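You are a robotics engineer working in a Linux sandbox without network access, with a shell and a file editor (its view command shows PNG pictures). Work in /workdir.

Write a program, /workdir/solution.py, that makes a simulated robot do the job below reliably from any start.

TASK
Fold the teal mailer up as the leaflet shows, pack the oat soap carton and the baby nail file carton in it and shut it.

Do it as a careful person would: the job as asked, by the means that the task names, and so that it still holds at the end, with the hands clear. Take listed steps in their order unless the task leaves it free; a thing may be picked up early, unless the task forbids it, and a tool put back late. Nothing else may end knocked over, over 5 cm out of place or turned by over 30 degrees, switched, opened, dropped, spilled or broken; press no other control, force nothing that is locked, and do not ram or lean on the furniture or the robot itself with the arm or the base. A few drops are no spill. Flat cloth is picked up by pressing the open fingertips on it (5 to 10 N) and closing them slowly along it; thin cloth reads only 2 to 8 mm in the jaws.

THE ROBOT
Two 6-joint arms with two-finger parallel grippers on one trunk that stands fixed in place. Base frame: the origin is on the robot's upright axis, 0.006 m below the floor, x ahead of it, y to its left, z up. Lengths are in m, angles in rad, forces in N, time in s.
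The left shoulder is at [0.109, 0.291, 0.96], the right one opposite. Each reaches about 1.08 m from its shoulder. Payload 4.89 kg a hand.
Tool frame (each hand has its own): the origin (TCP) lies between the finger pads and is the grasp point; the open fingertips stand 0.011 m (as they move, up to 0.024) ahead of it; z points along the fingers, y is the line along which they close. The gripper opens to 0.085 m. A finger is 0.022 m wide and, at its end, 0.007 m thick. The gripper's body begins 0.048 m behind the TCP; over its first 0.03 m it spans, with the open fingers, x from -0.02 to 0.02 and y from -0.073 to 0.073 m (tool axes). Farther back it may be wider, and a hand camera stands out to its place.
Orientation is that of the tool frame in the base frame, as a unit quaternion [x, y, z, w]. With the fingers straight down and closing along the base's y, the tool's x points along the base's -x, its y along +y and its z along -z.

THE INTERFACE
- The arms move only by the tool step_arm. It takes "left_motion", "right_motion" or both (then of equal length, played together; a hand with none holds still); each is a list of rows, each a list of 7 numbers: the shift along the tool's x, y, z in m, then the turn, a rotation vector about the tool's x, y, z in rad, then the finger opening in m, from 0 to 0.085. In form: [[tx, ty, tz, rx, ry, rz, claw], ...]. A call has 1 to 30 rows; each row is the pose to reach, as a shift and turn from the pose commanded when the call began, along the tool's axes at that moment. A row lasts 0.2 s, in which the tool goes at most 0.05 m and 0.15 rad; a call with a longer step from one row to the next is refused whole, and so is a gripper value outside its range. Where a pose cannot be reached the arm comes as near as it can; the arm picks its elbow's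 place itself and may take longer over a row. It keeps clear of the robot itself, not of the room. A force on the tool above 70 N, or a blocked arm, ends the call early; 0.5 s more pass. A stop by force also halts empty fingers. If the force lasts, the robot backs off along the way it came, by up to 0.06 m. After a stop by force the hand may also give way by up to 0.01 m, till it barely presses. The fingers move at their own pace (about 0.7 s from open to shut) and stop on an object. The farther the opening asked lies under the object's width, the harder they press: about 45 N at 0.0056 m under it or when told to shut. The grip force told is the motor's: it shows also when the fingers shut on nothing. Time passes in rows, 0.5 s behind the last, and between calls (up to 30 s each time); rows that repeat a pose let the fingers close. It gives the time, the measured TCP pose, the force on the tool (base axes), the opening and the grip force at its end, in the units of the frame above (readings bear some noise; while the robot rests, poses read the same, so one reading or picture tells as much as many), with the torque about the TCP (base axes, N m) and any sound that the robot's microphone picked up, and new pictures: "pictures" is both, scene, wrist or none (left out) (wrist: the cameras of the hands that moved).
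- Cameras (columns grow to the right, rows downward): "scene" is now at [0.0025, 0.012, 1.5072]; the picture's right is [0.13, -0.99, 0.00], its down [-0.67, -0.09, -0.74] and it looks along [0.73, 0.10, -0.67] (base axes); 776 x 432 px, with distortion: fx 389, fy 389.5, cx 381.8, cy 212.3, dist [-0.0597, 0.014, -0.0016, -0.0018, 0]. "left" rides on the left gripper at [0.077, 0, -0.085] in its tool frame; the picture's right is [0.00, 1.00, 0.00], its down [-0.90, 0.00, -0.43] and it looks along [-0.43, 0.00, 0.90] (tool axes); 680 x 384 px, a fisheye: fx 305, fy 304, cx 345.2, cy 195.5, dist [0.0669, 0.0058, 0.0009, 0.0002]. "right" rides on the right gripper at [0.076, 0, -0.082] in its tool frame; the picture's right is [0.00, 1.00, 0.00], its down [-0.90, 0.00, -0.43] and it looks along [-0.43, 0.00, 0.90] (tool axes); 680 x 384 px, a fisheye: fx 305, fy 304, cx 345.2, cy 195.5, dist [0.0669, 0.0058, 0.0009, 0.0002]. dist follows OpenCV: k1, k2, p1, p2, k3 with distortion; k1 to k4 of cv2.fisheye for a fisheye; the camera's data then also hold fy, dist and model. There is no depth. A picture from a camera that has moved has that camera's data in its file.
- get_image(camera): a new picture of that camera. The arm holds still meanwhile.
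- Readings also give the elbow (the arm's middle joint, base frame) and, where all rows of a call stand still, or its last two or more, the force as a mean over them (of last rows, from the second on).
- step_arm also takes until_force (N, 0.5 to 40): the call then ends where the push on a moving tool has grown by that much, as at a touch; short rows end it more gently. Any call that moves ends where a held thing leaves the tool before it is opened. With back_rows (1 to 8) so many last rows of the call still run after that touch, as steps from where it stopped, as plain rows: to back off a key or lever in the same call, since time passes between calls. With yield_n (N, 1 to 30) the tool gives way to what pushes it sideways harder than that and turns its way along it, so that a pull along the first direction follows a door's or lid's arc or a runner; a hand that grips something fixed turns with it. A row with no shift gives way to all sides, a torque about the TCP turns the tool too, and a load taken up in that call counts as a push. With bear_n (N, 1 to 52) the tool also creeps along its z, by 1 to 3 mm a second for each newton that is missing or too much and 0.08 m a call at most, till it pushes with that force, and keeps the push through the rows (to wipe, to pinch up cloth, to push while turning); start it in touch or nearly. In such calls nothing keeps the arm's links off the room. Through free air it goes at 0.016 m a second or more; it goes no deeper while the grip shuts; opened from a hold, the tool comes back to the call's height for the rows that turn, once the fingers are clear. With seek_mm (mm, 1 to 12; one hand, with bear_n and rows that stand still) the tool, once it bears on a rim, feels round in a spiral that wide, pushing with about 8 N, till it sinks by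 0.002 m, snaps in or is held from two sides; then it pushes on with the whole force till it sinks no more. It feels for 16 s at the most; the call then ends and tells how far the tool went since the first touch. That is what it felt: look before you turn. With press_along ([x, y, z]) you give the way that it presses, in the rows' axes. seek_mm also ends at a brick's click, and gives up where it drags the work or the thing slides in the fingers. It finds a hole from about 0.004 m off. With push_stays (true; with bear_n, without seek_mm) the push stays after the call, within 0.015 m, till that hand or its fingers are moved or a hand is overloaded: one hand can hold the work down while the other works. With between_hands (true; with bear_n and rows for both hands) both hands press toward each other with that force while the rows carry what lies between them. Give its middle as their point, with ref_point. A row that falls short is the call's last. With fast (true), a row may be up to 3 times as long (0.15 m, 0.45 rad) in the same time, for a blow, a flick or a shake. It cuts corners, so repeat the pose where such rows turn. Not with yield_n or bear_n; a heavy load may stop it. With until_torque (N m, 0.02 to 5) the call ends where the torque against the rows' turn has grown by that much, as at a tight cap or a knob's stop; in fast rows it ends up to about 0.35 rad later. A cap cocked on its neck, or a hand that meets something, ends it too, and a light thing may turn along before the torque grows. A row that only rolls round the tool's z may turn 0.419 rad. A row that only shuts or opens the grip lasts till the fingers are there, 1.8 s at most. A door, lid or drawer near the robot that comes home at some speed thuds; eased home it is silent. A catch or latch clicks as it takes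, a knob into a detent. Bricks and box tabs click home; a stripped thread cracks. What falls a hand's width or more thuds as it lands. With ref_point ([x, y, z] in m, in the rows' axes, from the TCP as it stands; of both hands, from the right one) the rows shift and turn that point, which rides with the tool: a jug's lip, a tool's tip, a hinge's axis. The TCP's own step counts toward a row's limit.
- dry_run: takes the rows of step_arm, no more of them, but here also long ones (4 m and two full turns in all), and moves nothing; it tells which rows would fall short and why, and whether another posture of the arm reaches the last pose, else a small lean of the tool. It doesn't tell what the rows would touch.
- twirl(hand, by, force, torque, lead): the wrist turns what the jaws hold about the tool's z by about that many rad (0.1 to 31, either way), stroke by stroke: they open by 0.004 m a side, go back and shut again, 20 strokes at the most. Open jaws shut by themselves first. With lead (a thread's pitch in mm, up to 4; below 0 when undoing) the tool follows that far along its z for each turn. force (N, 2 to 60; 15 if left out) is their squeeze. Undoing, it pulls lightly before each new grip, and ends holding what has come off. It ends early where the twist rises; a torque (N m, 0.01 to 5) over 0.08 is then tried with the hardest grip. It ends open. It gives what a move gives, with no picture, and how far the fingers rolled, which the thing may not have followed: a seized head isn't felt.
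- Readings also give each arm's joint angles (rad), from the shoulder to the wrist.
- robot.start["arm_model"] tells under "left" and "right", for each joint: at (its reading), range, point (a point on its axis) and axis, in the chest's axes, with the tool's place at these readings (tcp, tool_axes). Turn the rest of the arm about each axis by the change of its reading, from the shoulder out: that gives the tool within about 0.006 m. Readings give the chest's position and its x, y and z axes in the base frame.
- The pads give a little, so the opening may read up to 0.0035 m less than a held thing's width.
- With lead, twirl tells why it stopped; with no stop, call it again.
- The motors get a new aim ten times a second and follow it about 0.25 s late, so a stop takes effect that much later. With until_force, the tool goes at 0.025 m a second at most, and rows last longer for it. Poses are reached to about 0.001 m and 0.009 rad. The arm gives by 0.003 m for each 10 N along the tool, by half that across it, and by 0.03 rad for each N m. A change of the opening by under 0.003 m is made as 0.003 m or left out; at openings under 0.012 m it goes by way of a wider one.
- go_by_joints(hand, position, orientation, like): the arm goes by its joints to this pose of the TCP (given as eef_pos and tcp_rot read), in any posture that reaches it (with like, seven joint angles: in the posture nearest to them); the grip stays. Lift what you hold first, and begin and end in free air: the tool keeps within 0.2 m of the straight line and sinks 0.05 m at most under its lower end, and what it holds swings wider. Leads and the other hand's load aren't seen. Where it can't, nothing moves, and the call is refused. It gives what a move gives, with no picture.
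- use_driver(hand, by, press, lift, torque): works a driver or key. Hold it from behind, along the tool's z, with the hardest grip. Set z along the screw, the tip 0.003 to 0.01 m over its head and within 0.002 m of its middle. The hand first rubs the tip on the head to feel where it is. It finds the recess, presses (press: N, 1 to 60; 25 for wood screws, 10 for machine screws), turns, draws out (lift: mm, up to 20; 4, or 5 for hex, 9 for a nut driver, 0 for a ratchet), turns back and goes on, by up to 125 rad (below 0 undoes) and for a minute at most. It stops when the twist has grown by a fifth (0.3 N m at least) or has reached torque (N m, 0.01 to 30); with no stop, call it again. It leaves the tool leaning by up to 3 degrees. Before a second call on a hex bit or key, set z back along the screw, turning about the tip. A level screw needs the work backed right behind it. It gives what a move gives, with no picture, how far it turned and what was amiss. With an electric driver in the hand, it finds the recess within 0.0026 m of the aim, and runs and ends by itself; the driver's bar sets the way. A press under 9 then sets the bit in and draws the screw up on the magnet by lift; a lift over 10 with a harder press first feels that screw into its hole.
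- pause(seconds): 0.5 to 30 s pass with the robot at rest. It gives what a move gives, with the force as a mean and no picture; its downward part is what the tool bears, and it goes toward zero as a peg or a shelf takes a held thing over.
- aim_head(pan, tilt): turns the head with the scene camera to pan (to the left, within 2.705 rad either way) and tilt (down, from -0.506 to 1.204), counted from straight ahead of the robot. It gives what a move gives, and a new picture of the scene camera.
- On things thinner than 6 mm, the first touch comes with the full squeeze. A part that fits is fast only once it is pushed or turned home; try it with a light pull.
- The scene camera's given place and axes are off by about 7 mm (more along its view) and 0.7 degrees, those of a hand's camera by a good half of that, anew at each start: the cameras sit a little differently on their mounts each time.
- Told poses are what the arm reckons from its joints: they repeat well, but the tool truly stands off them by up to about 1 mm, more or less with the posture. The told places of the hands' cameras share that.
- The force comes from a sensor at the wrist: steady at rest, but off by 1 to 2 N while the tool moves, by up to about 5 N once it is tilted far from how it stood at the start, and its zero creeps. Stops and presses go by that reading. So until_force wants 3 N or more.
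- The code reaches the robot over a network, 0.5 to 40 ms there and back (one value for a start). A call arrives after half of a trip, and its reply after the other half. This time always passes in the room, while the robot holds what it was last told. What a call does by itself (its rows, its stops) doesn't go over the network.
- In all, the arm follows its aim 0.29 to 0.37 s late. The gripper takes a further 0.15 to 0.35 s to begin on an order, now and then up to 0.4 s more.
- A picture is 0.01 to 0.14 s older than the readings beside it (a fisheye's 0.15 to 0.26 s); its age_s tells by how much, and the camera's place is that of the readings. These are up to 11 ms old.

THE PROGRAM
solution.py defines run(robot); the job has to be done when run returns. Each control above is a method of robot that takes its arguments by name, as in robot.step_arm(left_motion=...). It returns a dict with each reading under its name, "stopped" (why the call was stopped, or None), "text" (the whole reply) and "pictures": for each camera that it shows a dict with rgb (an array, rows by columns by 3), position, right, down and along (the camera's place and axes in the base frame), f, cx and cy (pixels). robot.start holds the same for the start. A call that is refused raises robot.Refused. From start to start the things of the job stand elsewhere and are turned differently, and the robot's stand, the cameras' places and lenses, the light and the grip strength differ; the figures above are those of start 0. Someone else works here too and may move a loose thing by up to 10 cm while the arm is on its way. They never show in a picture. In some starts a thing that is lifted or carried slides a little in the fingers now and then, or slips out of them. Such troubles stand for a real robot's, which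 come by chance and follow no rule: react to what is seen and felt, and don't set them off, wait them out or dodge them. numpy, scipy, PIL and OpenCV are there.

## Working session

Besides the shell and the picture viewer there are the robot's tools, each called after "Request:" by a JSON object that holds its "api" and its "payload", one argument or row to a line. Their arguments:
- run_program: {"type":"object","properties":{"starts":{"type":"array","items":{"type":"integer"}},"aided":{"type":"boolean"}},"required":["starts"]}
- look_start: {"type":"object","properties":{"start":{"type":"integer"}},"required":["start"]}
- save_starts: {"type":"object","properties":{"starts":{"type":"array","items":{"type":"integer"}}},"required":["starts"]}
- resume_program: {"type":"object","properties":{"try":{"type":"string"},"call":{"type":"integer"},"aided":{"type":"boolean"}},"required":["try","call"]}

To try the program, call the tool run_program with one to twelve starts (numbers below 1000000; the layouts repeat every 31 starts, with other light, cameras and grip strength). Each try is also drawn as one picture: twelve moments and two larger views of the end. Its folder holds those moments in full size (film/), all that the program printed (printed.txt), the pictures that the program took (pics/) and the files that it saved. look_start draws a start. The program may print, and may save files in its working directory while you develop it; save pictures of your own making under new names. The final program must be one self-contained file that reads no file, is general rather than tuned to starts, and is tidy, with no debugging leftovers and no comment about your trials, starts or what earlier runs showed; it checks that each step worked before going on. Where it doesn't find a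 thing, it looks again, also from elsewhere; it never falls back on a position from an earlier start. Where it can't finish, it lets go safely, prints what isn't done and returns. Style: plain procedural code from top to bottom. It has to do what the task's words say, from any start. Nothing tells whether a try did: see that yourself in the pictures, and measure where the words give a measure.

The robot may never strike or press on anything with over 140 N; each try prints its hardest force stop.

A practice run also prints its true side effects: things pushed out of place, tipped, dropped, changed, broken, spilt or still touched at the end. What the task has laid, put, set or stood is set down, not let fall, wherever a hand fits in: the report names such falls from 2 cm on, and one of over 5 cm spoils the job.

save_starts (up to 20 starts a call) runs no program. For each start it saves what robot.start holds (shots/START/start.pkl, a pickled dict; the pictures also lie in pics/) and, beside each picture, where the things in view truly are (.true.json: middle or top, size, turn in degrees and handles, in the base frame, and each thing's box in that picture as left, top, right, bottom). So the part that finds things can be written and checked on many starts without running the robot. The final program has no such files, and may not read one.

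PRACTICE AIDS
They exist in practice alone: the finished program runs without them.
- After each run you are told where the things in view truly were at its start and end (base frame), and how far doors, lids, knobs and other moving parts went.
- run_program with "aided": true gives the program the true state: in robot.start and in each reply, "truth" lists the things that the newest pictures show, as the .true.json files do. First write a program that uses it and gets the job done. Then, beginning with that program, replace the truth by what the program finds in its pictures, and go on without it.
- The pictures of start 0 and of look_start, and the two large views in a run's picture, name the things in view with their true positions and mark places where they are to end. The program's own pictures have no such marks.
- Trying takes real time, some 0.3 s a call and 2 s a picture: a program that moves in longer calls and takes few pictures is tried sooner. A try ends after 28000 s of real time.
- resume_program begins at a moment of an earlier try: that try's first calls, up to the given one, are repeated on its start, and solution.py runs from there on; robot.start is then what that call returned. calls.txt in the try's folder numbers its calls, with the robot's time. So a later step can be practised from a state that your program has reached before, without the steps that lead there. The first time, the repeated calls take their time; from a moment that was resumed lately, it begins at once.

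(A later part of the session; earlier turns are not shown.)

```bash
cd /workdir && ls && wc -l src/*
```

```text
a.png
build.sh
dev
full.py
geo.py
last.sh
lay.py
lg.py
m0.png
m1.png
mont.py
pics
runs
shots
solution.py
src
start0
sub.py
t1.py
t2.py
t3.py
t4.py
t5.py
t6.py
tab.py
top.py
top2.py
vw.py
  127 src/10_model.py
   86 src/20_camera.py
  181 src/30_fit.py
   70 src/35_cartons.py
  193 src/40_motion.py
  148 src/50_place.py
  243 src/60_fold.py
  223 src/70_pack.py
  134 src/80_lid.py
   29 src/90_run.py
 1434 total
```

```bash
cd /workdir && cat src/10_model.py src/20_camera.py src/30_fit.py
```

```text
"""Folds the teal mailer, packs the two cartons in it and shuts it.

Lengths are in mm and angles in degrees. The mailer's frame has its origin on the table under the
middle of the mailer's floor, X to the right, Y toward the lid and Z up. A side is -1 (left) or 1 (right).
"""
import re
from itertools import product
from types import SimpleNamespace

import cv2
import numpy as np
from scipy import ndimage
from scipy.spatial.transform import Rotation

LEFT, RIGHT = 'left', 'right'
HAND = {-1: LEFT, 1: RIGHT}
SIDE = {LEFT: -1, RIGHT: 1}
CAMERAS = ('scene', LEFT, RIGHT)
UP = np.array([0., 0., 1.])
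CARD = 3.0
HINGES = ['front', 'back', 'lid', 'tuck'] + [f'{hand} {part}' for hand in (LEFT, RIGHT) for part in (
    'front ear', 'back ear', 'outer', 'top', 'inner', 'wing')]
SOAP, FILES = 'oat soap carton', 'baby nail file carton'
USUAL_SIZE = {SOAP: dict(wide=50, long=75, high=21), FILES: dict(wide=45.5, long=85, high=18)}

# The link to the robot, its newest readings and the poses that its hands were last sent to.
arm = SimpleNamespace(robot=None, model=None, now={}, aim={}, heard='')
# All that the cameras measure: the mailer's place, size and hinge angles, and how the cameras sit.
known = {}


class Trouble(Exception):
    """A step of the job did not work."""


def sind(a):
    return np.sin(np.radians(a))


def cosd(a):
    return np.cos(np.radians(a))


def unit(v):
    v = np.asarray(v, float)
    return v / np.linalg.norm(v, axis=-1, keepdims=True)


def turn(axis, angle):
    return Rotation.from_rotvec(np.eye(3)['xyz'.index(axis)] * np.radians(angle))


def to_room(points, state=known):
    return turn('z', state['yaw']).apply(points) + [state['x'], state['y'], state['z']]


def to_mailer(points, state=known):
    return turn('z', -state['yaw']).apply(np.subtract(points, [state['x'], state['y'], state['z']]))


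# ---------------------------------------------------------------- the mailer's shape

def pattern(state):
    """The flat blank as {panel: (parent, point on the hinge, hinge axis, convex outline)}.

    'wide' and 'deep' are half the floor's width and depth, 'high' is the height of the walls."""
    w, d, h = state['wide'], state['deep'], state['high']
    lid, tuck, top, inner = d + h, 3 * d + h - 3.1, w + h, w + h + 6.8

    def across_x(half):
        return half + [(-x, y) for x, y in half[::-1]]

    def across_y(half):
        return half + [(x, -y) for x, y in half[::-1]]

    ear = [(w - 3.3 + x, d + y) for x, y in ((0, 3), (48, 3), (52, 7.5), (52, h - 18), (28, h - 4.5), (0, h - 3))]
    wing = [(w - 11.6 + x, lid + y * d / 56.5) for x, y in (
        (0, 1.5), (20.3, 8.5), (36.3, 21.5), (48.3, 37.5), (54.8, 53.5), (54.8, 83.5), (0, 103))]
    flap = [(w - x, tuck + y) for x, y in ((17.3, 0), (21.3, h - 16.4), (25, h - 10), (31, h - 7.4))]
    panels = {
        'floor': (None, (0, 0), (1, 0), across_x([(w, -d), (w, d)])),
        'front': ('floor', (0, -d), (-1, 0), across_x([(w - 3, -d), (w - 3, .5 - lid)])),
        'back': ('floor', (0, d), (1, 0), across_x([(w - 3, d), (w - 3, lid)])),
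        'lid': ('back', (0, lid), (1, 0), across_x([(w - 11, lid), (w - 11, tuck)])),
        'tuck': ('lid', (0, tuck), (1, 0), across_x(flap))}
    for s, hand in HAND.items():
        for part, parent, x, outline in (
                ('front ear', 'front', w - 3.3, [(x, -y) for x, y in ear]),
                ('back ear', 'back', w - 3.3, ear),
                ('outer', 'floor', w, across_y([(w, d + 1), (top, d + 1)])),
                ('top', f'{hand} outer', top, across_y([(top, d - 3), (inner, d - 3)])),
                ('inner', f'{hand} top', inner, across_y([(inner, d - 3.3), (inner + h - 1.6, d - 6)])),
                ('wing', 'lid', w - 11.6, wing)):
            panels[f'{hand} {part}'] = (parent, (s * x, 0), (0, -s), [(s * x, y) for x, y in outline])
    return panels


def folded(state):
    """The panels as they stand in the room: a list of (axes, origin, anticlockwise outline)."""
    frames = {None: (turn('z', state['yaw']).as_matrix(), to_room(UP * CARD / 2, state))}
    panels = []
    for name, (parent, point, axis, outline) in pattern(state).items():
        axes, origin = frames[parent]
        turned = axes @ cv2.Rodrigues(np.radians(state.get(name, 0)) * np.array([*axis, 0.]))[0]
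        frames[name] = turned, origin + (axes - turned) @ [*point, 0]
        outline = np.array(outline, float)
        panels.append((*frames[name], outline if cv2.contourArea(np.float32(outline), True) > 0 else outline[::-1]))
    return panels


def cast(panels, eye, ways):
    """For each ray: the panel whose teal face it meets first (-1 for a cut edge or none), and how far off."""
    face, nearest = np.full(len(ways), -1), np.full(len(ways), np.inf)
    for index, (axes, origin, outline) in enumerate(panels):
        sides = np.roll(outline, -1, 0) - outline
        normals = np.r_[[UP, -UP], np.c_[sides[:, 1], -sides[:, 0], 0 * sides[:, 0]]]
        room = np.r_[CARD / 2, CARD / 2, (normals[2:, :2] * outline).sum(1)] - normals @ axes.T @ (eye - origin)
        rate = normals @ axes.T @ ways.T + 1e-12
        depth = room[:, None] / rate
        entry = np.where(rate < 0, depth, -np.inf)
        enters, leaves = entry.max(0), np.where(rate > 0, depth, np.inf).min(0)
        hit = (enters > 0) & (enters < leaves) & (enters < nearest)
        nearest[hit] = enters[hit]
        face[hit] = np.where(entry[:, hit].argmax(0) < 2, index, -1)
    return face, nearest


# ---------------------------------------------------------------- cameras

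def mount_keys(camera):
    return [f'{camera} mount {i}' for i in range(6)]


def camera_pose(view, state=known):
    """A camera's place and axes (rows: right, down, along), corrected for how it sits on its mount."""
    error = np.array([state.get(key, 0.) for key in mount_keys(view['camera'])])
    axes = np.array([view['right'], view['down'], view['along']])
    return 1000 * np.array(view['position']) + error[:3] @ axes, cv2.Rodrigues(np.radians(error[3:]))[0] @ axes


def project(view, points, state=known):
    eye, axes = camera_pose(view, state)
    x, y, z = np.moveaxis((points - eye) @ axes.T, -1, 0)
    k = view['dist']
    if view['model'] == 'fisheye':
        r = np.hypot(x, y) + 1e-9
        angle = np.arctan2(r, z)
        x, y = np.array([x, y]) * angle * np.polyval([*k[3::-1], 1], angle ** 2) / r
    else:
        x, y = np.clip(np.array([x, y]) / np.maximum(z, 1), -3, 3)
        r = x * x + y * y
        gain = np.polyval([k[4], k[1], k[0], 1], r)
        x, y = (x * gain + 2 * k[2] * x * y + k[3] * (r + 2 * x * x),
                y * gain + 2 * k[3] * x * y + k[2] * (r + 2 * y * y))
    return np.stack([x * view['f'] + view['cx'], y * view['fy'] + view['cy']], -1)


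def camera_rays(view, pixels):
    """The ways in which these pixels look, in the camera's axes."""
    lens = np.array([[view['f'], 0, view['cx']], [0, view['fy'], view['cy']], [0, 0, 1.]])
    undistort = cv2.fisheye.undistortPoints if view['model'] == 'fisheye' else cv2.undistortPoints
    flat = undistort(np.array(pixels, float).reshape(-1, 1, 2), lens, np.array(view['dist'], float))[:, 0]
    return unit(np.c_[flat, np.ones(len(flat))])


def in_picture(view, pixels, border=0):
    return ((pixels >= border) & (pixels <= np.array(view['rgb'].shape[1::-1]) - 1 - border)).all(-1)


def sample(image, pixels):
    return ndimage.map_coordinates(image, [pixels[..., 1], pixels[..., 0]], order=1, mode='nearest')


def arm_balls(hand, target, body=True):
    """Balls (x, y, z, radius) that cover the arm at this target, with or without the gripper's body."""
    tcp, tool, gap = target
    end = finger_end(gap)
    parts = [(0, s * y, z, r) for s in (-1, 1) for y, z, r in (
        (gap / 2 + 4, end - 7, 14), (gap / 2 + 4, end - 20, 14), (gap / 2 + 8, end - 34, 16),
        (gap / 2 + 20, end - 48, 19), (gap / 4 + 10, end - 60, 22), (gap / 4 + 42, end - 68, 19), (58, -68, 19))]
    if body:
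        parts += [(0, 0, z, 48) for z in (-80, -120, -160, -200)] + [(50, 0, -105, 35), (85, 0, -100, 40)]
    joints = [*wrist_points(hand, tcp, tool), 1000 * np.array(arm.now[f'{hand}_elbow'])]
    joints += [point + 1.3 * (joints[1] - joints[2]) for point in (joints[3], shoulder(hand))]
    return np.array([[*tcp + tool.apply(part[:3]), part[3]] for part in parts]
                    + [[*point, 68] for a, b in zip(joints, joints[1:]) for point in np.linspace(a, b, 7)])


def unhidden(balls, eye, ways, depth):
    """Which rays get this far without meeting one of the balls."""
    centres, radii = balls[:, :3] - eye, balls[:, 3]
    along = ways @ centres.T
    meets = ((centres ** 2).sum(1) - along ** 2 < radii ** 2) & (along > 0) & (along - radii < depth[:, None])
    return ~meets.any(1)


def make_view(camera, picture):
    """A picture together with how teal its pixels are, what may hide the mailer and a coarse grid of its rays."""
    red, green, blue = np.moveaxis(np.float32(picture['rgb']), -1, 0)
    teal = (green + blue) / 2 - red
    red, green, blue = (cv2.GaussianBlur(channel, (0, 0), 1) for channel in (red, green, blue))
    mask = (np.minimum(green, blue) > 1.15 * red + 5) & (blue < 1.55 * green + 5) & (green < 1.55 * blue + 5)
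    arms = np.vstack([arm_balls(hand, measured(hand), hand != camera) for hand in (LEFT, RIGHT)])
    screens = np.vstack([arms] + [[*to_room([s * 30, y, 10]), 33] for s in known['packed'] for y in (-20, 20)])
    view = dict(picture, camera=camera, teal=teal, mask=np.float32(mask), arms=arms, screens=screens)
    step = 4 if camera == 'scene' else 7
    pixels = np.mgrid[3:mask.shape[1]:step, 3:mask.shape[0]:step].reshape(2, -1).T
    lettering = cv2.morphologyEx(np.uint8(mask), cv2.MORPH_CLOSE, np.ones((step | 1, step | 1))) > 0
    telling = mask | ((np.max([red, green, blue], 0) > 20) & ~lettering)
    pixels = pixels[telling[pixels[:, 1], pixels[:, 0]]]
    return dict(view, rays=camera_rays(view, pixels), ray_teal=mask[pixels[:, 1], pixels[:, 0]])


# ---------------------------------------------------------------- finding the mailer in pictures

def agreement(views, state):
    """How many rays show teal where this state has the mailer, and how many should but don't."""
    panels, shown, missing = folded(state), 0, 0
    for view in views:
        eye, axes = camera_pose(view, state)
        ways = view['rays'] @ axes
        near = np.linalg.norm(np.cross(ways, to_room([0, 50, 50], state) - eye), axis=1) < 270
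        face, depth = cast(panels, eye, ways[near])
        hit = face >= 0
        teal = view['ray_teal'][near][hit][unhidden(view['screens'], eye, ways[near][hit], depth[hit])]
        shown, missing = shown + teal.sum(), missing + (~teal).sum()
    return shown, missing


def score(views, **changes):
    return np.subtract(*agreement(views, {**known, **changes}))


def covers(views):
    shown, missing = agreement(views, known)
    return missing < .12 * shown


def climb(merit, state, steps, halvings, least_gain=0):
    """Steps the named measures of the state, in ever smaller steps, for as long as its merit grows."""
    best = merit(state)
    for scale in .5 ** np.arange(halvings):
        before = None
        while before != best:
            before = best
            for key, step in steps.items():
                for value in state[key] + np.array([1, -1]) * step * scale:
                    found = merit({**state, key: value})
                    if found > best + least_gain:
                        best, state[key] = found, value
                        break
    return best


def search(views, steps, halvings=3):
    climb(lambda state: score(views, **state), known, steps, halvings, 1)


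def on_panels(panels, owners, spots):
    axes, origins = (np.array([panel[i] for panel in panels])[owners] for i in (0, 1))
    return np.einsum('nij,nj->ni', axes, spots) + origins


def edge_matches(view, panels, span):
    """Pairs spots on the rims of the teal faces with the place, within span pixels, where the teal ends."""
    eye, camera = camera_pose(view)
    rim = []
    for index, (axes, origin, outline) in enumerate(panels):
        facing = np.sign(axes[:, 2] @ (eye - origin))
        for a, b in zip(outline, np.roll(outline, -1, 0)):
            count, way = int(np.linalg.norm(b - a) / 4), unit(b - a) * facing
            rim += [(index, *a + (b - a) * (i + 1) / (count + 1), facing * CARD / 2, *way, 0) for i in range(count)]
    rim = np.array(rim)
    owners, spots = rim[:, 0].astype(int), rim[:, 1:4]
    points = on_panels(panels, owners, spots)
    pixels = project(view, points)
    normals = unit(project(view, on_panels(panels, owners, spots + rim[:, 4:])) - pixels + 1e-9) @ [[0, 1], [-1, 0]]
    keep = in_picture(view, pixels, span + 4) & (unit(points - eye) @ camera[2] > .4)
    keep &= unhidden(view['screens'], eye, unit(points - eye), np.linalg.norm(points - eye, axis=1))
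    if keep.any():
        inside, outside = (cast(panels, eye, camera_rays(view, (pixels + k * normals)[keep]) @ camera)[0]
                           for k in (-3, 2))
        keep[keep] = (inside == owners[keep]) & (outside < 0)
    owners, spots, pixels, normals = owners[keep], spots[keep], pixels[keep], normals[keep]
    offsets = np.arange(-span - 2, span + 2.1, .25)
    line = pixels[:, None] + offsets[:, None] * normals[:, None]
    teal = ndimage.gaussian_filter1d(sample(view['teal'], line), 2.5, axis=1)
    ends = (np.roll(sample(view['mask'], line), 8, 1) > .5) & (np.roll(teal, -8, 1) < .5 * np.roll(teal, 8, 1))
    drop = (np.roll(teal, 1, 1) - np.roll(teal, -1, 1)) * ends * (abs(offsets) <= span)
    peaks = drop * (drop >= np.roll(drop, 1, 1)) * (drop >= np.roll(drop, -1, 1)) / (1 + (offsets / span) ** 2)
    found = peaks.max(1) > 1
    seen = pixels + offsets[peaks.argmax(1), None] * normals
    return owners[found], spots[found], seen[found], normals[found], len(found)


def refine(views, spreads, spans=(14, 9, 5, 3, 3)):
    """Fits the named measures, each known to about its spread, to the edges. Gives the share of edges that fit."""
    keys, spread = list(spreads), np.array(list(spreads.values()))
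    prior = np.array([known.setdefault(key, 0.) for key in keys])
    for span in spans:
        matches = [edge_matches(view, folded(known), span) for view in views]

        def misses(state):
            panels = folded(state)
            return np.concatenate([((project(view, on_panels(panels, owners, spots), state) - seen) * normals).sum(1)
                                   for view, (owners, spots, seen, normals, _) in zip(views, matches)])

        miss, values = misses(known), np.array([known[key] for key in keys])
        slopes = np.array([(misses({**known, key: known[key] + .01}) - miss) / .01 for key in keys]).T
        change = np.zeros(len(keys))
        for width in np.geomspace(span, max(.7, span / 5), 5):
            weighted = slopes.T / (1 + ((miss + slopes @ change) / width) ** 2) ** 2 / 4
            change = -np.linalg.solve(weighted @ slopes + np.diag(spread ** -2.),
                                      weighted @ miss + (values - prior) / spread ** 2)
        known.update(zip(keys, values + change))
    return (abs(misses(known)) < 2).sum() / max(30, sum(match[4] for match in matches))


def find_blank(view):
    """Fits the flat blank to the teal patches, largest first; a patch's size gives a first height of the table."""
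    eye, axes = camera_pose(view)
    parts = [cv2.moments(np.float32(panel[3])) for panel in pattern(known).values()]
    area, moment = (sum(part[key] for part in parts) for key in ('m00', 'm01'))
    contours = cv2.findContours(np.uint8(view['mask']), cv2.RETR_EXTERNAL, cv2.CHAIN_APPROX_NONE)[0]
    for contour in sorted(contours, key=cv2.contourArea, reverse=True)[:8]:
        ways = camera_rays(view, contour) @ axes
        if cv2.contourArea(contour) < 2000 or ways[:, 2].max() > -.2:
            continue
        patch = cv2.moments(np.float32(ways[:, :2] / -ways[:, 2:]))
        middle = eye + np.sqrt(area / patch['m00'] ** 3) * np.array([patch['m10'], patch['m01'], -patch['m00']])
        guesses = [dict(zip('xyz', middle - turn('z', yaw).apply([0, moment / area, 0])), yaw=yaw)
                   for yaw in range(-270, 90, 15)]
        known.update(max(guesses, key=lambda guess: score([view], **guess)))
        search([view], dict(x=16, y=16, z=16, yaw=6))
        if score([view]) > 200 and refine([view], dict(x=50, y=50, z=50, yaw=10)) > .7:
            return True
    return False


def top_view(view, x, y, z):
    """The picture's colours, as logarithms, at these places on a level plane; NaN where they can't be seen."""
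    points = np.stack([x, y, np.full(x.shape, z)], -1)
    pixels = project(view, points)
    colours = np.log(8 + np.stack([sample(np.float32(view['rgb'][..., i]), pixels) for i in range(3)], -1))
    teal = sample(cv2.dilate(view['mask'], np.ones((5, 5))), pixels) > 0
    return np.where((in_picture(view, pixels) & ~teal)[..., None], colours, np.nan)


def find_table_edge(view):
    """The near edge of the table's top as (a point on it, the way into the table), or None."""
    inward, sideways = np.meshgrid(np.arange(-380., -30, 2), np.arange(-400., 401, 12), indexing='ij')
    lines = []
    for heading in np.arange(-40, 40.1, .5):
        c, s = cosd(heading), sind(heading)
        red = top_view(view, known['x'] + c * inward - s * sideways, known['y'] + s * inward + c * sideways, known['z'])[..., 0]
        rise = np.clip(np.roll(red, -2, 0) - np.roll(red, 2, 0), -.3, .3)[2:-2]
        rise = np.nansum(rise, 1) / np.maximum(np.isfinite(rise).sum(1), 20)
        lines.append(((np.maximum(rise, 0) ** 3).sum(), heading, red))
    _, heading, red = max(lines, key=lambda line: line[0])
    level = np.exp(np.ma.median(np.ma.masked_invalid(red), axis=1).filled(0))
    rise = np.gradient(level)
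    foot = np.argmax(ndimage.uniform_filter1d(rise, 15)[8:-8]) + 8
    peaks = [i for i in range(foot - 7, min(foot + 14, len(rise) - 1))
             if rise[i - 1] <= rise[i] >= rise[i + 1] and rise[i] > .3 * rise[foot - 7:foot + 8].max()]
    if not peaks:
        return None
    way = np.array([cosd(heading), sind(heading)])
    return np.array([known['x'], known['y']]) + way * inward[peaks[-1], 0], way


def find_tray(view, edge):
    """The corners of the white tray, an oblong that is bluer than the wood all round it, or None."""
    x, y = np.meshgrid(np.arange(350., 1300, 4), np.arange(-900., 900, 4), indexing='ij')
    colours = top_view(view, x, y, known['z'] + 5)
    blue = colours[..., 2] - colours[..., :2].mean(-1)
    inward = (x - edge[0][0]) * edge[1][0] + (y - edge[0][1]) * edge[1][1]
    wood = (inward > 0) & (np.hypot(x - known['x'], y - known['y']) < 400)
    light = colours[..., 2] > np.nanmedian(colours[..., 2][wood]) - .3
    blue = np.float32(np.where(light & (inward > 0), np.clip(blue - np.nanmedian(blue[wood]), -.05, .3), 0))
    i, j = 4 * np.mgrid[-40:41, -40:41]
    trays = []
    for angle in range(0, 180, 5):
        u, v = i * cosd(angle) + j * sind(angle), j * cosd(angle) - i * sind(angle)
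        steps = []
        for out, along, half in ((u - 105, v, 70), (-u - 105, v, 70), (v - 70, u, 105), (-v - 70, u, 105)):
            inner, outer = ((abs(out + offset) < 9) & (abs(along) < half) for offset in (12, -15))
            steps.append(cv2.filter2D(blue, -1, inner / inner.sum() - outer / outer.sum()))
        contrast = (np.min(steps, 0) * np.mean(np.maximum(steps, 0), 0)) * (inward > 60) * (inward < 520)
        best = np.unravel_index(contrast.argmax(), x.shape)
        trays.append((contrast[best], (x[best], y[best]), angle))
    contrast, middle, angle = max(trays)
    return cv2.boxPoints((middle, (215, 145), angle)) if contrast > .04 ** 2 else None
```

```bash
cd /workdir && cat src/35_cartons.py src/40_motion.py src/50_place.py
```

```text
# ---------------------------------------------------------------- finding the cartons in pictures

def carton_tint(view, name):
    """How strongly each pixel shows this carton's colour: yellow for the soap, pink for the nail files."""
    red, green, blue = np.moveaxis(np.log(cv2.GaussianBlur(np.float32(view['rgb']), (0, 0), .8) + 30), -1, 0)
    return np.maximum(green - blue - abs(red - green) if name == SOAP else red + 1.5 * blue - 2.5 * green, -.3)


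def carton_corners(carton):
    return cv2.boxPoints(((carton['x'], carton['y']), (carton['wide'], carton['long']), carton['yaw']))


def rim_contrast(view, tint, carton):
    """Spots all round the carton's outline as the camera would see it, the pixels just inside, and the tint's drop there."""
    eye, corners, top = camera_pose(view)[0], carton_corners(carton), carton['z'] + carton['high']
    feet = eye[:2] + (corners - eye[:2]) * (eye[2] - top) / (eye[2] - carton['z'])
    hull = cv2.convexHull(np.float32(np.r_[corners, feet]))[:, 0]
    sides = np.roll(hull, -1, 0) - hull
    lengths = np.r_[0, np.cumsum(np.linalg.norm(sides, axis=1))]
    share, side = np.modf(np.interp(np.arange(.005, 1, .01) * lengths[-1], lengths, range(len(lengths))))
    sides = sides[side.astype(int)]
    spots = np.c_[hull[side.astype(int)] + share[:, None] * sides, top + 0 * share]
    out = unit(np.c_[sides[:, 1], -sides[:, 0], 0 * share]) * 1.5 * np.linalg.norm(spots.mean(0) - eye) / view['f']
    inside, outside = project(view, np.array([spots - out, spots + out]))
    return spots, inside, sample(tint, inside) - sample(tint, outside)


def fit_carton(view, tint, carton, steps, glare=255):
    """Fits the named measures to the tint's edges. Gives the contrast that most of the outline has, glare aside."""
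    usual = dict(carton)

    def oddness(guess):
        return sum((guess[key] / usual[key] - 1) ** 2 for key in ('wide', 'long'))

    climb(lambda guess: np.arcsinh(rim_contrast(view, tint, guess)[2] / .05).mean() - oddness(guess), carton, steps, 5)
    spots, inside, contrast = rim_contrast(view, tint, carton)
    eye = camera_pose(view)[0]
    seen = unhidden(view['arms'], eye, unit(spots - eye), np.linalg.norm(spots - eye, axis=1))
    seen &= sample(view['rgb'].min(2), inside) <= glare
    return np.percentile(contrast[seen], 25) if seen.mean() > .25 and oddness(carton) < .05 else 0


def see_again(view, name, carton, steps):
    """A carton that should be about here, fitted anew, or None. Glare may take the colour out of its top."""
    seen = dict(carton)
    return seen if fit_carton(view, carton_tint(view, name), seen, steps, 180) > .02 else None


def find_carton(view, name):
    """The carton's place, turn and size, from the patch of its colour that has its shape; None if there is none."""
    eye, axes = camera_pose(view)
    tint, size, guesses = carton_tint(view, name), USUAL_SIZE[name], []
    foot = known['z'] + CARD
    ground = cv2.convexHull(np.float32([*known['tray'], [known['x'], known['y']]]))
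    for level in np.arange(-.15, .8, .03):
        patches = np.uint8(cv2.GaussianBlur(tint, (0, 0), 1) > level)
        for contour in cv2.findContours(patches, cv2.RETR_LIST, cv2.CHAIN_APPROX_SIMPLE)[0]:
            if cv2.contourArea(contour, True) > -60:
                continue
            ways = camera_rays(view, contour) @ axes
            outline = np.float32(eye[:2] + ways[:, :2] / ways[:, 2:] * (foot + .75 * size['high'] - eye[2]))
            (x, y), (a, b), yaw = cv2.minAreaRect(outline)
            if (ways[:, 2].max() < 0 and .5 < cv2.contourArea(outline) / size['wide'] / size['long'] < 2
                    and max(a, b) < 130 and cv2.pointPolygonTest(ground, (x, y), True) > -160):
                guesses += [dict(size, x=x, y=y, z=foot, yaw=yaw + more) for more in (0, 90)]
    guesses.sort(key=lambda guess: -rim_contrast(view, tint, guess)[2].mean())
    fits = [fit_carton(view, tint, guess, dict(x=4, y=4, yaw=6, wide=4, long=4)) for guess in guesses[:4]]
    return guesses[np.argmax(fits)] if fits and max(fits) > .02 else None


# ---------------------------------------------------------------- moving the hands

def pointing(z, x):
    """The tool's orientation with its fingers along z and its camera toward x."""
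    z = unit(z)
    x = unit(x - z * np.dot(x, z))
    return Rotation.from_matrix(np.c_[x, np.cross(z, x), z])


DOWN = pointing(-UP, [0, -1, 0])


def finger_end(gap):
    """How far the finger ends stand ahead of the TCP."""
    return 24 - .935 * (57.2 - np.sqrt(57.2 ** 2 - (gap / 2 - 5.1) ** 2))


def measured(hand):
    return (1000 * np.array(arm.now[f'{hand}_eef_pos']), Rotation.from_quat(arm.now[f'{hand}_tcp_rot']),
            float(np.clip(1000 * arm.now[f'{hand}_finger_gap'], 0, 85)))


def shoulder(hand):
    return 1000 * (np.array(arm.now['chest position']) + arm.model[hand]['point'][0])


def wrist_points(hand, tcp, tool):
    """Where the three joints of the wrist are for this pose of the tool, from the hand inward."""
    along = tool.apply(UP)
    outer = tcp - 242 * along
    x, y, _ = outer - shoulder(hand)
    heading = np.arctan2(y, x) - SIDE[hand] * np.arcsin(min(1, 127 / np.hypot(x, y)))
    across = np.array([-np.sin(heading), np.cos(heading), 0])
    middle = outer - 100 * unit(np.cross(along, across))
    return outer, middle, middle - SIDE[hand] * 127 * across


def spare_reach(hand, target):
    """How much farther the arm could stretch at this pose."""
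    return 817 - np.linalg.norm(wrist_points(hand, *target[:2])[2] - shoulder(hand))


def pose(point, tool, gap=0, at=(0, 0, 0), state=known):
    """The target that puts a spot on the hand (at, from between the finger ends) on a point of the mailer's frame."""
    tool = turn('z', state['yaw']) * tool
    return to_room(point, state) - tool.apply(at + UP * finger_end(gap)), tool, gap


def lean_for_reach(hand, point, tool, axis):
    """The least lean, outward (axis y) or to the front (axis x), with which the hand gets to a point."""
    leans = [turn(axis, angle * (SIDE[hand] if axis == 'y' else 1)) for angle in range(0, 25, 4)]
    return next((lean for lean in leans if spare_reach(hand, pose(point, lean * tool)) > 10), leans[-1])


def shifted(hand, by, gap=None):
    tcp, tool, old_gap = arm.aim[hand]
    return tcp + turn('z', known['yaw']).apply(by), tool, old_gap if gap is None else gap


def where(hand, at=(0, 0, 0)):
    tcp, tool, gap = measured(hand)
    return to_mailer(tcp + tool.apply(at + UP * finger_end(gap)))


def force(hand):
    return turn('z', -known['yaw']).apply(arm.now.get(f'{hand}_mean force', arm.now[f'{hand}_force']))


def between(a, b, share):
    """A target on the way from a to b; the finger ends go straight."""
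    tool = a[1] * Rotation.from_rotvec((a[1].inv() * b[1]).as_rotvec() * share)
    start, end = (target[0] + target[1].apply(24 * UP) for target in (a, b))
    return start + (end - start) * share - tool.apply(24 * UP), tool, b[2]


def rows_through(stops, step):
    """Cuts the way through the stops, each {hand: target}, into rows of at most step."""
    rows, last = [], arm.aim
    for stop in stops:
        count = max(max(np.linalg.norm(target[0] - last[hand][0]) / step, (last[hand][1].inv() * target[1]).magnitude() / .14)
                    for hand, target in stop.items())
        rows += [{hand: between(last[hand], target, share) for hand, target in stop.items()}
                 for share in np.linspace(0, 1, int(count) + 2)[1:]]
        last = stop
    return rows


def move_hands(paths, step=42, wait=0, carrying=False, **options):
    """Takes the hands through their lists of targets, then rests for wait rows. Gives why it stopped, or None."""
    stops = [{hand: path[min(i, len(path) - 1)] for hand, path in paths.items()}
             for i in range(max(map(len, paths.values())) + wait)]
    left_over = []
    while left_over.count(len(stops)) < 2:
        left_over.append(len(stops))
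        stops = rows_through(stops, step)
        motions = {f'{hand}_motion': [] for hand in paths}
        for row in stops[:30]:
            for hand, (tcp, tool, gap) in row.items():
                back = arm.aim[hand][1].inv()
                motions[f'{hand}_motion'].append(
                    np.r_[back.apply(tcp - arm.aim[hand][0]) / 1000, (back * tool).as_rotvec(), gap / 1000].tolist())
        arm.now = arm.robot.step_arm(**motions, **options)
        text, stopped = arm.now['text'], arm.now['stopped']
        arm.heard += ' '.join(re.findall('heard:.*', text))
        row = re.search(r'stopped in row (\d+)', text) or re.search(r'out of reach[^(]*?(\d+) \(', text)
        done = min(int(row[1]) if row else 30, len(stops))
        for hand, target in stops[done - 1].items():
            strayed = stopped or 'bear_n' in options or f'{hand} hand out of reach' in text
            arm.aim[hand] = (*measured(hand)[:2], target[2]) if strayed else target
        # Card that merely springs off a finger is told as a held thing leaving it.
        if stopped and (carrying or 'left the tool' not in text):
            return text
        stops = stops[max(0, done - 2) if stopped else done:]
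        if not stops:
            return None
    return arm.now['text']


def move(hand, *targets, **options):
    stopped = move_hands({hand: targets}, **options)
    if stopped and 'until_force' not in options and not options.get('carrying'):
        raise Trouble(f'the {hand} hand was stopped on its way')
    return stopped


def travel(paths):
    """Moves through free air, lets the hands come to rest and takes up any drift of their aim."""
    for _ in range(2):
        if move_hands(paths, wait=2):
            raise Trouble('a hand was stopped on its way')
        astray = [hand for hand in paths if np.linalg.norm(measured(hand)[0] - paths[hand][-1][0]) > 2.5]
        for hand in paths:
            arm.aim[hand] = (*between(arm.aim[hand], measured(hand), 1 if hand in astray else .4)[:2], arm.aim[hand][2])
        paths = {hand: paths[hand][-1:] for hand in astray}
        if not paths:
            return


def touch_down(hand, target):
    if not move(hand, target, step=5, until_force=4):
        raise Trouble('the fingers felt nothing under them')


def hold_down(hand, spot, tool, gap, push):
    """Presses the mailer's floor on the table with spread finger ends, and keeps pressing."""
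    travel({hand: [pose([*spot, 110], tool, gap), pose([*spot, 18], tool, gap)]})
    touch_down(hand, pose([*spot, -8], tool, gap))
    down = arm.aim[hand][1].inv().apply(-UP).tolist()
    move(hand, arm.aim[hand], wait=7, bear_n=push, push_stays=True, press_along=down)
    if force(hand)[2] < push / 2:
        raise Trouble(f'the {hand} hand does not bear on the mailer')


def rest_pose(hand, aside=200):
    """Beside the mailer, with all of it in the hand camera's view."""
    return pose([SIDE[hand] * aside, -.4 * aside, 180], turn('z', SIDE[hand] * 15) * turn('y', SIDE[hand] * 30) * DOWN, 84)


def lift_off(hand):
    """A hand that has pressed on something aims deeper than it stands; a short lift puts that right."""
    travel({hand: [shifted(hand, UP * (45 - min(25, where(hand)[2])))]})


def withdraw(*hands):
    """Lifts the hands straight off their work and takes them to their rest poses."""
    for hand in hands:
        if where(hand)[2] < 100:
            lift_off(hand)
    travel({hand: [shifted(hand, UP * max(0, 120 - where(hand)[2])), rest_pose(hand)] for hand in hands})


def take_views(*cameras):
    return [make_view(camera, arm.robot.get_image(camera=camera)['pictures'][camera]) for camera in cameras]


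def track(cameras, *hinges):
    """Measures anew where the mailer lies and how its hinges stand; the named ones may have moved far. Gives the views."""
    views = take_views(*cameras)
    steps = dict(dict.fromkeys(hinges, 12), x=4, y=4, yaw=2)
    search(views, steps, 2)
    if not covers(views):
        views += take_views(*{'scene', LEFT, RIGHT}.difference(cameras))
        guesses = [dict(x=known['x'] + x, y=known['y'] + y, yaw=known['yaw'] + yaw)
                   for x in range(-105, 106, 35) for y in range(-105, 106, 35) for yaw in (-25, 0, 25)]
        known.update(max(guesses, key=lambda guess: score(views, **guess)))
        search(views, dict(steps, x=16, y=16, yaw=8), 4)
        if not covers(views):
            raise Trouble('the mailer does not look as it should')
    loose = {hinge: 6 for hinge in HINGES if known[hinge] and hinge not in known['locked']}
    refine(views, dict(loose, **dict.fromkeys(hinges, 15), x=10, y=10, yaw=5))
    return views


# ---------------------------------------------------------------- laying the blank ready

def begin(robot):
    arm.robot, arm.now, arm.model = robot, robot.start, robot.start['arm_model']
    arm.aim = {hand: measured(hand) for hand in (LEFT, RIGHT)}
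    known.clear()
    known.update(dict.fromkeys(HINGES, 0.), wide=93.3, deep=56.5, high=63., locked=[], packed=[])


def survey():
    """With the arms out of the way, finds the blank, the table's near edge and the tray."""
    height = max(arm.robot.start[f'{hand}_eef_pos'][2] for hand in (LEFT, RIGHT)) * 1000
    travel({hand: [(np.array([450, -s * 560, height]), turn('z', -90) * DOWN, 84)] for s, hand in HAND.items()})
    pan, tilt = arm.now['head pan, tilt']
    for more_pan, more_tilt in ((0, 0), (-.3, .1), (.3, .1), (-.7, 0), (.7, 0), (0, -.2)):
        if more_pan or more_tilt:
            arm.robot.aim_head(pan=pan + more_pan, tilt=min(1.2, tilt + more_tilt))
        view, = take_views('scene')
        if find_blank(view):
            known['edge'] = find_table_edge(view)
            known['tray'] = find_tray(view, known['edge']) if known['edge'] else None
            if known['tray'] is not None:
                return view
    raise Trouble('the flat mailer, the table edge and the tray were not all found')


def tray_clearance(outline, state):
    return -max(cv2.pointPolygonTest(known['tray'], point[:2].tolist(), True) for point in to_room(outline, state))


def from_edge(point):
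    """How far in from the table's near edge a point of the room lies."""
    return (point[:2] - known['edge'][0]) @ known['edge'][1]


def along_edge(sideways, inward, skew=0):
    """A place for the mailer: so far to the left of where it is, so far in from the table's edge, and square to it."""
    way, here = known['edge'][1], np.array([known['x'], known['y']])
    x, y = here + way * (inward - from_edge(here)) + sideways * np.array([-way[1], way[0]])
    return dict(x=x, y=y, z=known['z'], yaw=np.degrees(np.arctan2(way[1], way[0])) - 90 + skew)


def best_place(outline, work, inwards):
    """The nearest place, clear of the tray, where the hands reach these (hand, point, tool) of the work to come."""
    places = []
    for sideways in range(-220, 201, 10):
        for inward in inwards:
            for skew in (-8, -4, 0, 4, 8):
                place = along_edge(sideways, inward, skew)
                spare = min(spare_reach(hand, pose(point, tool, state=place)) for hand, point, tool in work)
                places.append((min(spare, 90) - abs(sideways) / 10 - abs(skew) + inward / 5, place))
    for _, place in sorted(places, key=lambda entry: -entry[0]):
        if tray_clearance(outline, place) > 15:
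            return place
    raise Trouble('there is no room for the mailer beside the tray')


def places_between(*stops):
    places = []
    for a, b in zip(stops, stops[1:]):
        count = int(max(np.hypot(b['x'] - a['x'], b['y'] - a['y']) / 12, abs(b['yaw'] - a['yaw']) / 4))
        places += [{key: a[key] + (b[key] - a[key]) * share for key in ('x', 'y', 'z', 'yaw')}
                   for share in np.linspace(0, 1, count + 2)[1:]]
    return places


def measure_blank(scene, views):
    """Fits the blank's place and size, and how the cameras sit, to all these views. Tells whether they agree."""
    search(views[:2], dict(x=8, y=8, z=8, yaw=2))
    spreads = dict(x=30, y=30, z=30, yaw=5)
    for camera in (LEFT, RIGHT, 'scene'):
        spreads.update(zip(mount_keys(camera), (8, 8, 20, .8, .8, .8) if camera == 'scene' else (4, 4, 6, .5, .5, .5)))
    refine(views + [scene], spreads, (20, 14, 9, 5))
    if refine(views + [scene], dict(spreads, **dict.fromkeys(('wide', 'deep', 'high'), len(views) / 4)), (5, 3, 3)) < .7:
        return False
    known['edge'] = find_table_edge(scene) or known['edge']
    tray = find_tray(scene, known['edge'])
    known['tray'] = known['tray'] if tray is None else tray
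    return covers([scene])


def in_corner(stance, clear, z, place=known, gap=44):
    """A pad, so far clear of the card, in the inside corner between a side wall and an ear at this end."""
    s, end, heading, lean = stance
    point = [s * (known['wide'] + 50 + 11 * sind(heading) + clear), end * (known['deep'] + 2 + 11 * cosd(heading) + clear), z]
    return pose(point, turn('z', s * end * heading) * turn('y', s * lean) * DOWN, gap, (0, -s * gap / 2, 0), place)


def over_corner(stance):
    return in_corner((*stance[:3], stance[3] + 14), 12, 125, gap=84)


def corner_cost(stance):
    s, _, heading, lean = stance
    spare = min(spare_reach(HAND[s], target) for target in (in_corner(stance, 12, 0), over_corner(stance)))
    tcp, tool, gap = in_corner(stance, 12, 0)
    inward = from_edge(tcp + tool.apply([0, -s * gap / 2, finger_end(gap)]))
    return 10 * max(0, 15 - spare) + 3 * max(0, 25 - inward) + lean + heading / 6


def slide_blank(scene):
    """Cages the blank between two fingers, set in opposite inside corners of it, and slides it to its best place."""
    w, d, h = known['wide'], known['deep'], known['high']
    outline = [[*point, 0] for panel in pattern(known).values() for point in panel[3]]
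    outline += [[w + 2 * h + 30, y, 0] for y in (-25, 0, 25)]
    work = [(LEFT, [-w, 2 * d + h + 10, 30], turn('y', -8) * DOWN), (LEFT, [-45, 18, 100], DOWN), (RIGHT, [w, 0, 100], DOWN)]
    cages = [{hand: min(((s, s * end, heading, lean) for heading in (0, 45, 90) for lean in range(8, 45, 4)), key=corner_cost)
              for s, hand in HAND.items()} for end in (-1, 1)]
    cage = min(cages, key=lambda cage: sum(map(corner_cost, cage.values()))).items()
    travel({hand: [over_corner(stance)] for hand, stance in cage})
    if not measure_blank(scene, take_views(LEFT, RIGHT)):
        return None
    goal = best_place(outline, work, [d + 38])
    ways = [places_between(known, goal)]
    for sideways in (0, 40, 80, 120):
        stop = along_edge(sideways, d + 45)
        ways.append(places_between(known, dict(stop, yaw=known['yaw']), dict(stop, yaw=goal['yaw']), goal))
    way = max(ways, key=lambda way: min(12, *(tray_clearance(outline, place) for place in way[len(way) // 8:])))
    travel({hand: [in_corner(stance, 12, 20)] for hand, stance in cage})
    table = {}
    for hand, stance in cage:
        touch_down(hand, in_corner(stance, 12, -20))
        table[hand] = where(hand, (0, -SIDE[hand] * 22, 0))[2] - .9
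    travel({hand: [in_corner(stance, 0, table[hand], place) for place in [known, *way, goal, goal]]
            + [in_corner(stance, 8, z, goal) for z in (table[hand] + 3, 120)] for hand, stance in cage})
    return goal


def lay_blank_ready():
    """Brings the blank to where both arms reach it, with its front wall standing out over the table's edge."""
    scene = survey()
    for _ in range(4):
        goal = slide_blank(scene)
        scene = survey()
        if not goal or np.hypot(goal['x'] - known['x'], goal['y'] - known['y']) > 25:
            continue
        views = []
        for (x, y, z), heading, lean in (
                ((130, -20, 190), 0, 8), ((170, 30, 160), 90, 12), ((170, -40, 110), 45, 15), ((200, -80, 180), 15, 30)):
            travel({hand: [pose([s * x, y, z], turn('y', s * lean) * turn('z', s * heading) * DOWN, 84)]
                    for s, hand in HAND.items()})
            views += take_views(LEFT, RIGHT)
        if (measure_blank(scene, views) and abs(goal['yaw'] - known['yaw']) < 5
                and abs(from_edge(to_room([0, 0, 0])) - known['deep'] - 38) < 9):
            return
    raise Trouble('the blank did not slide to where it can be folded')
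```

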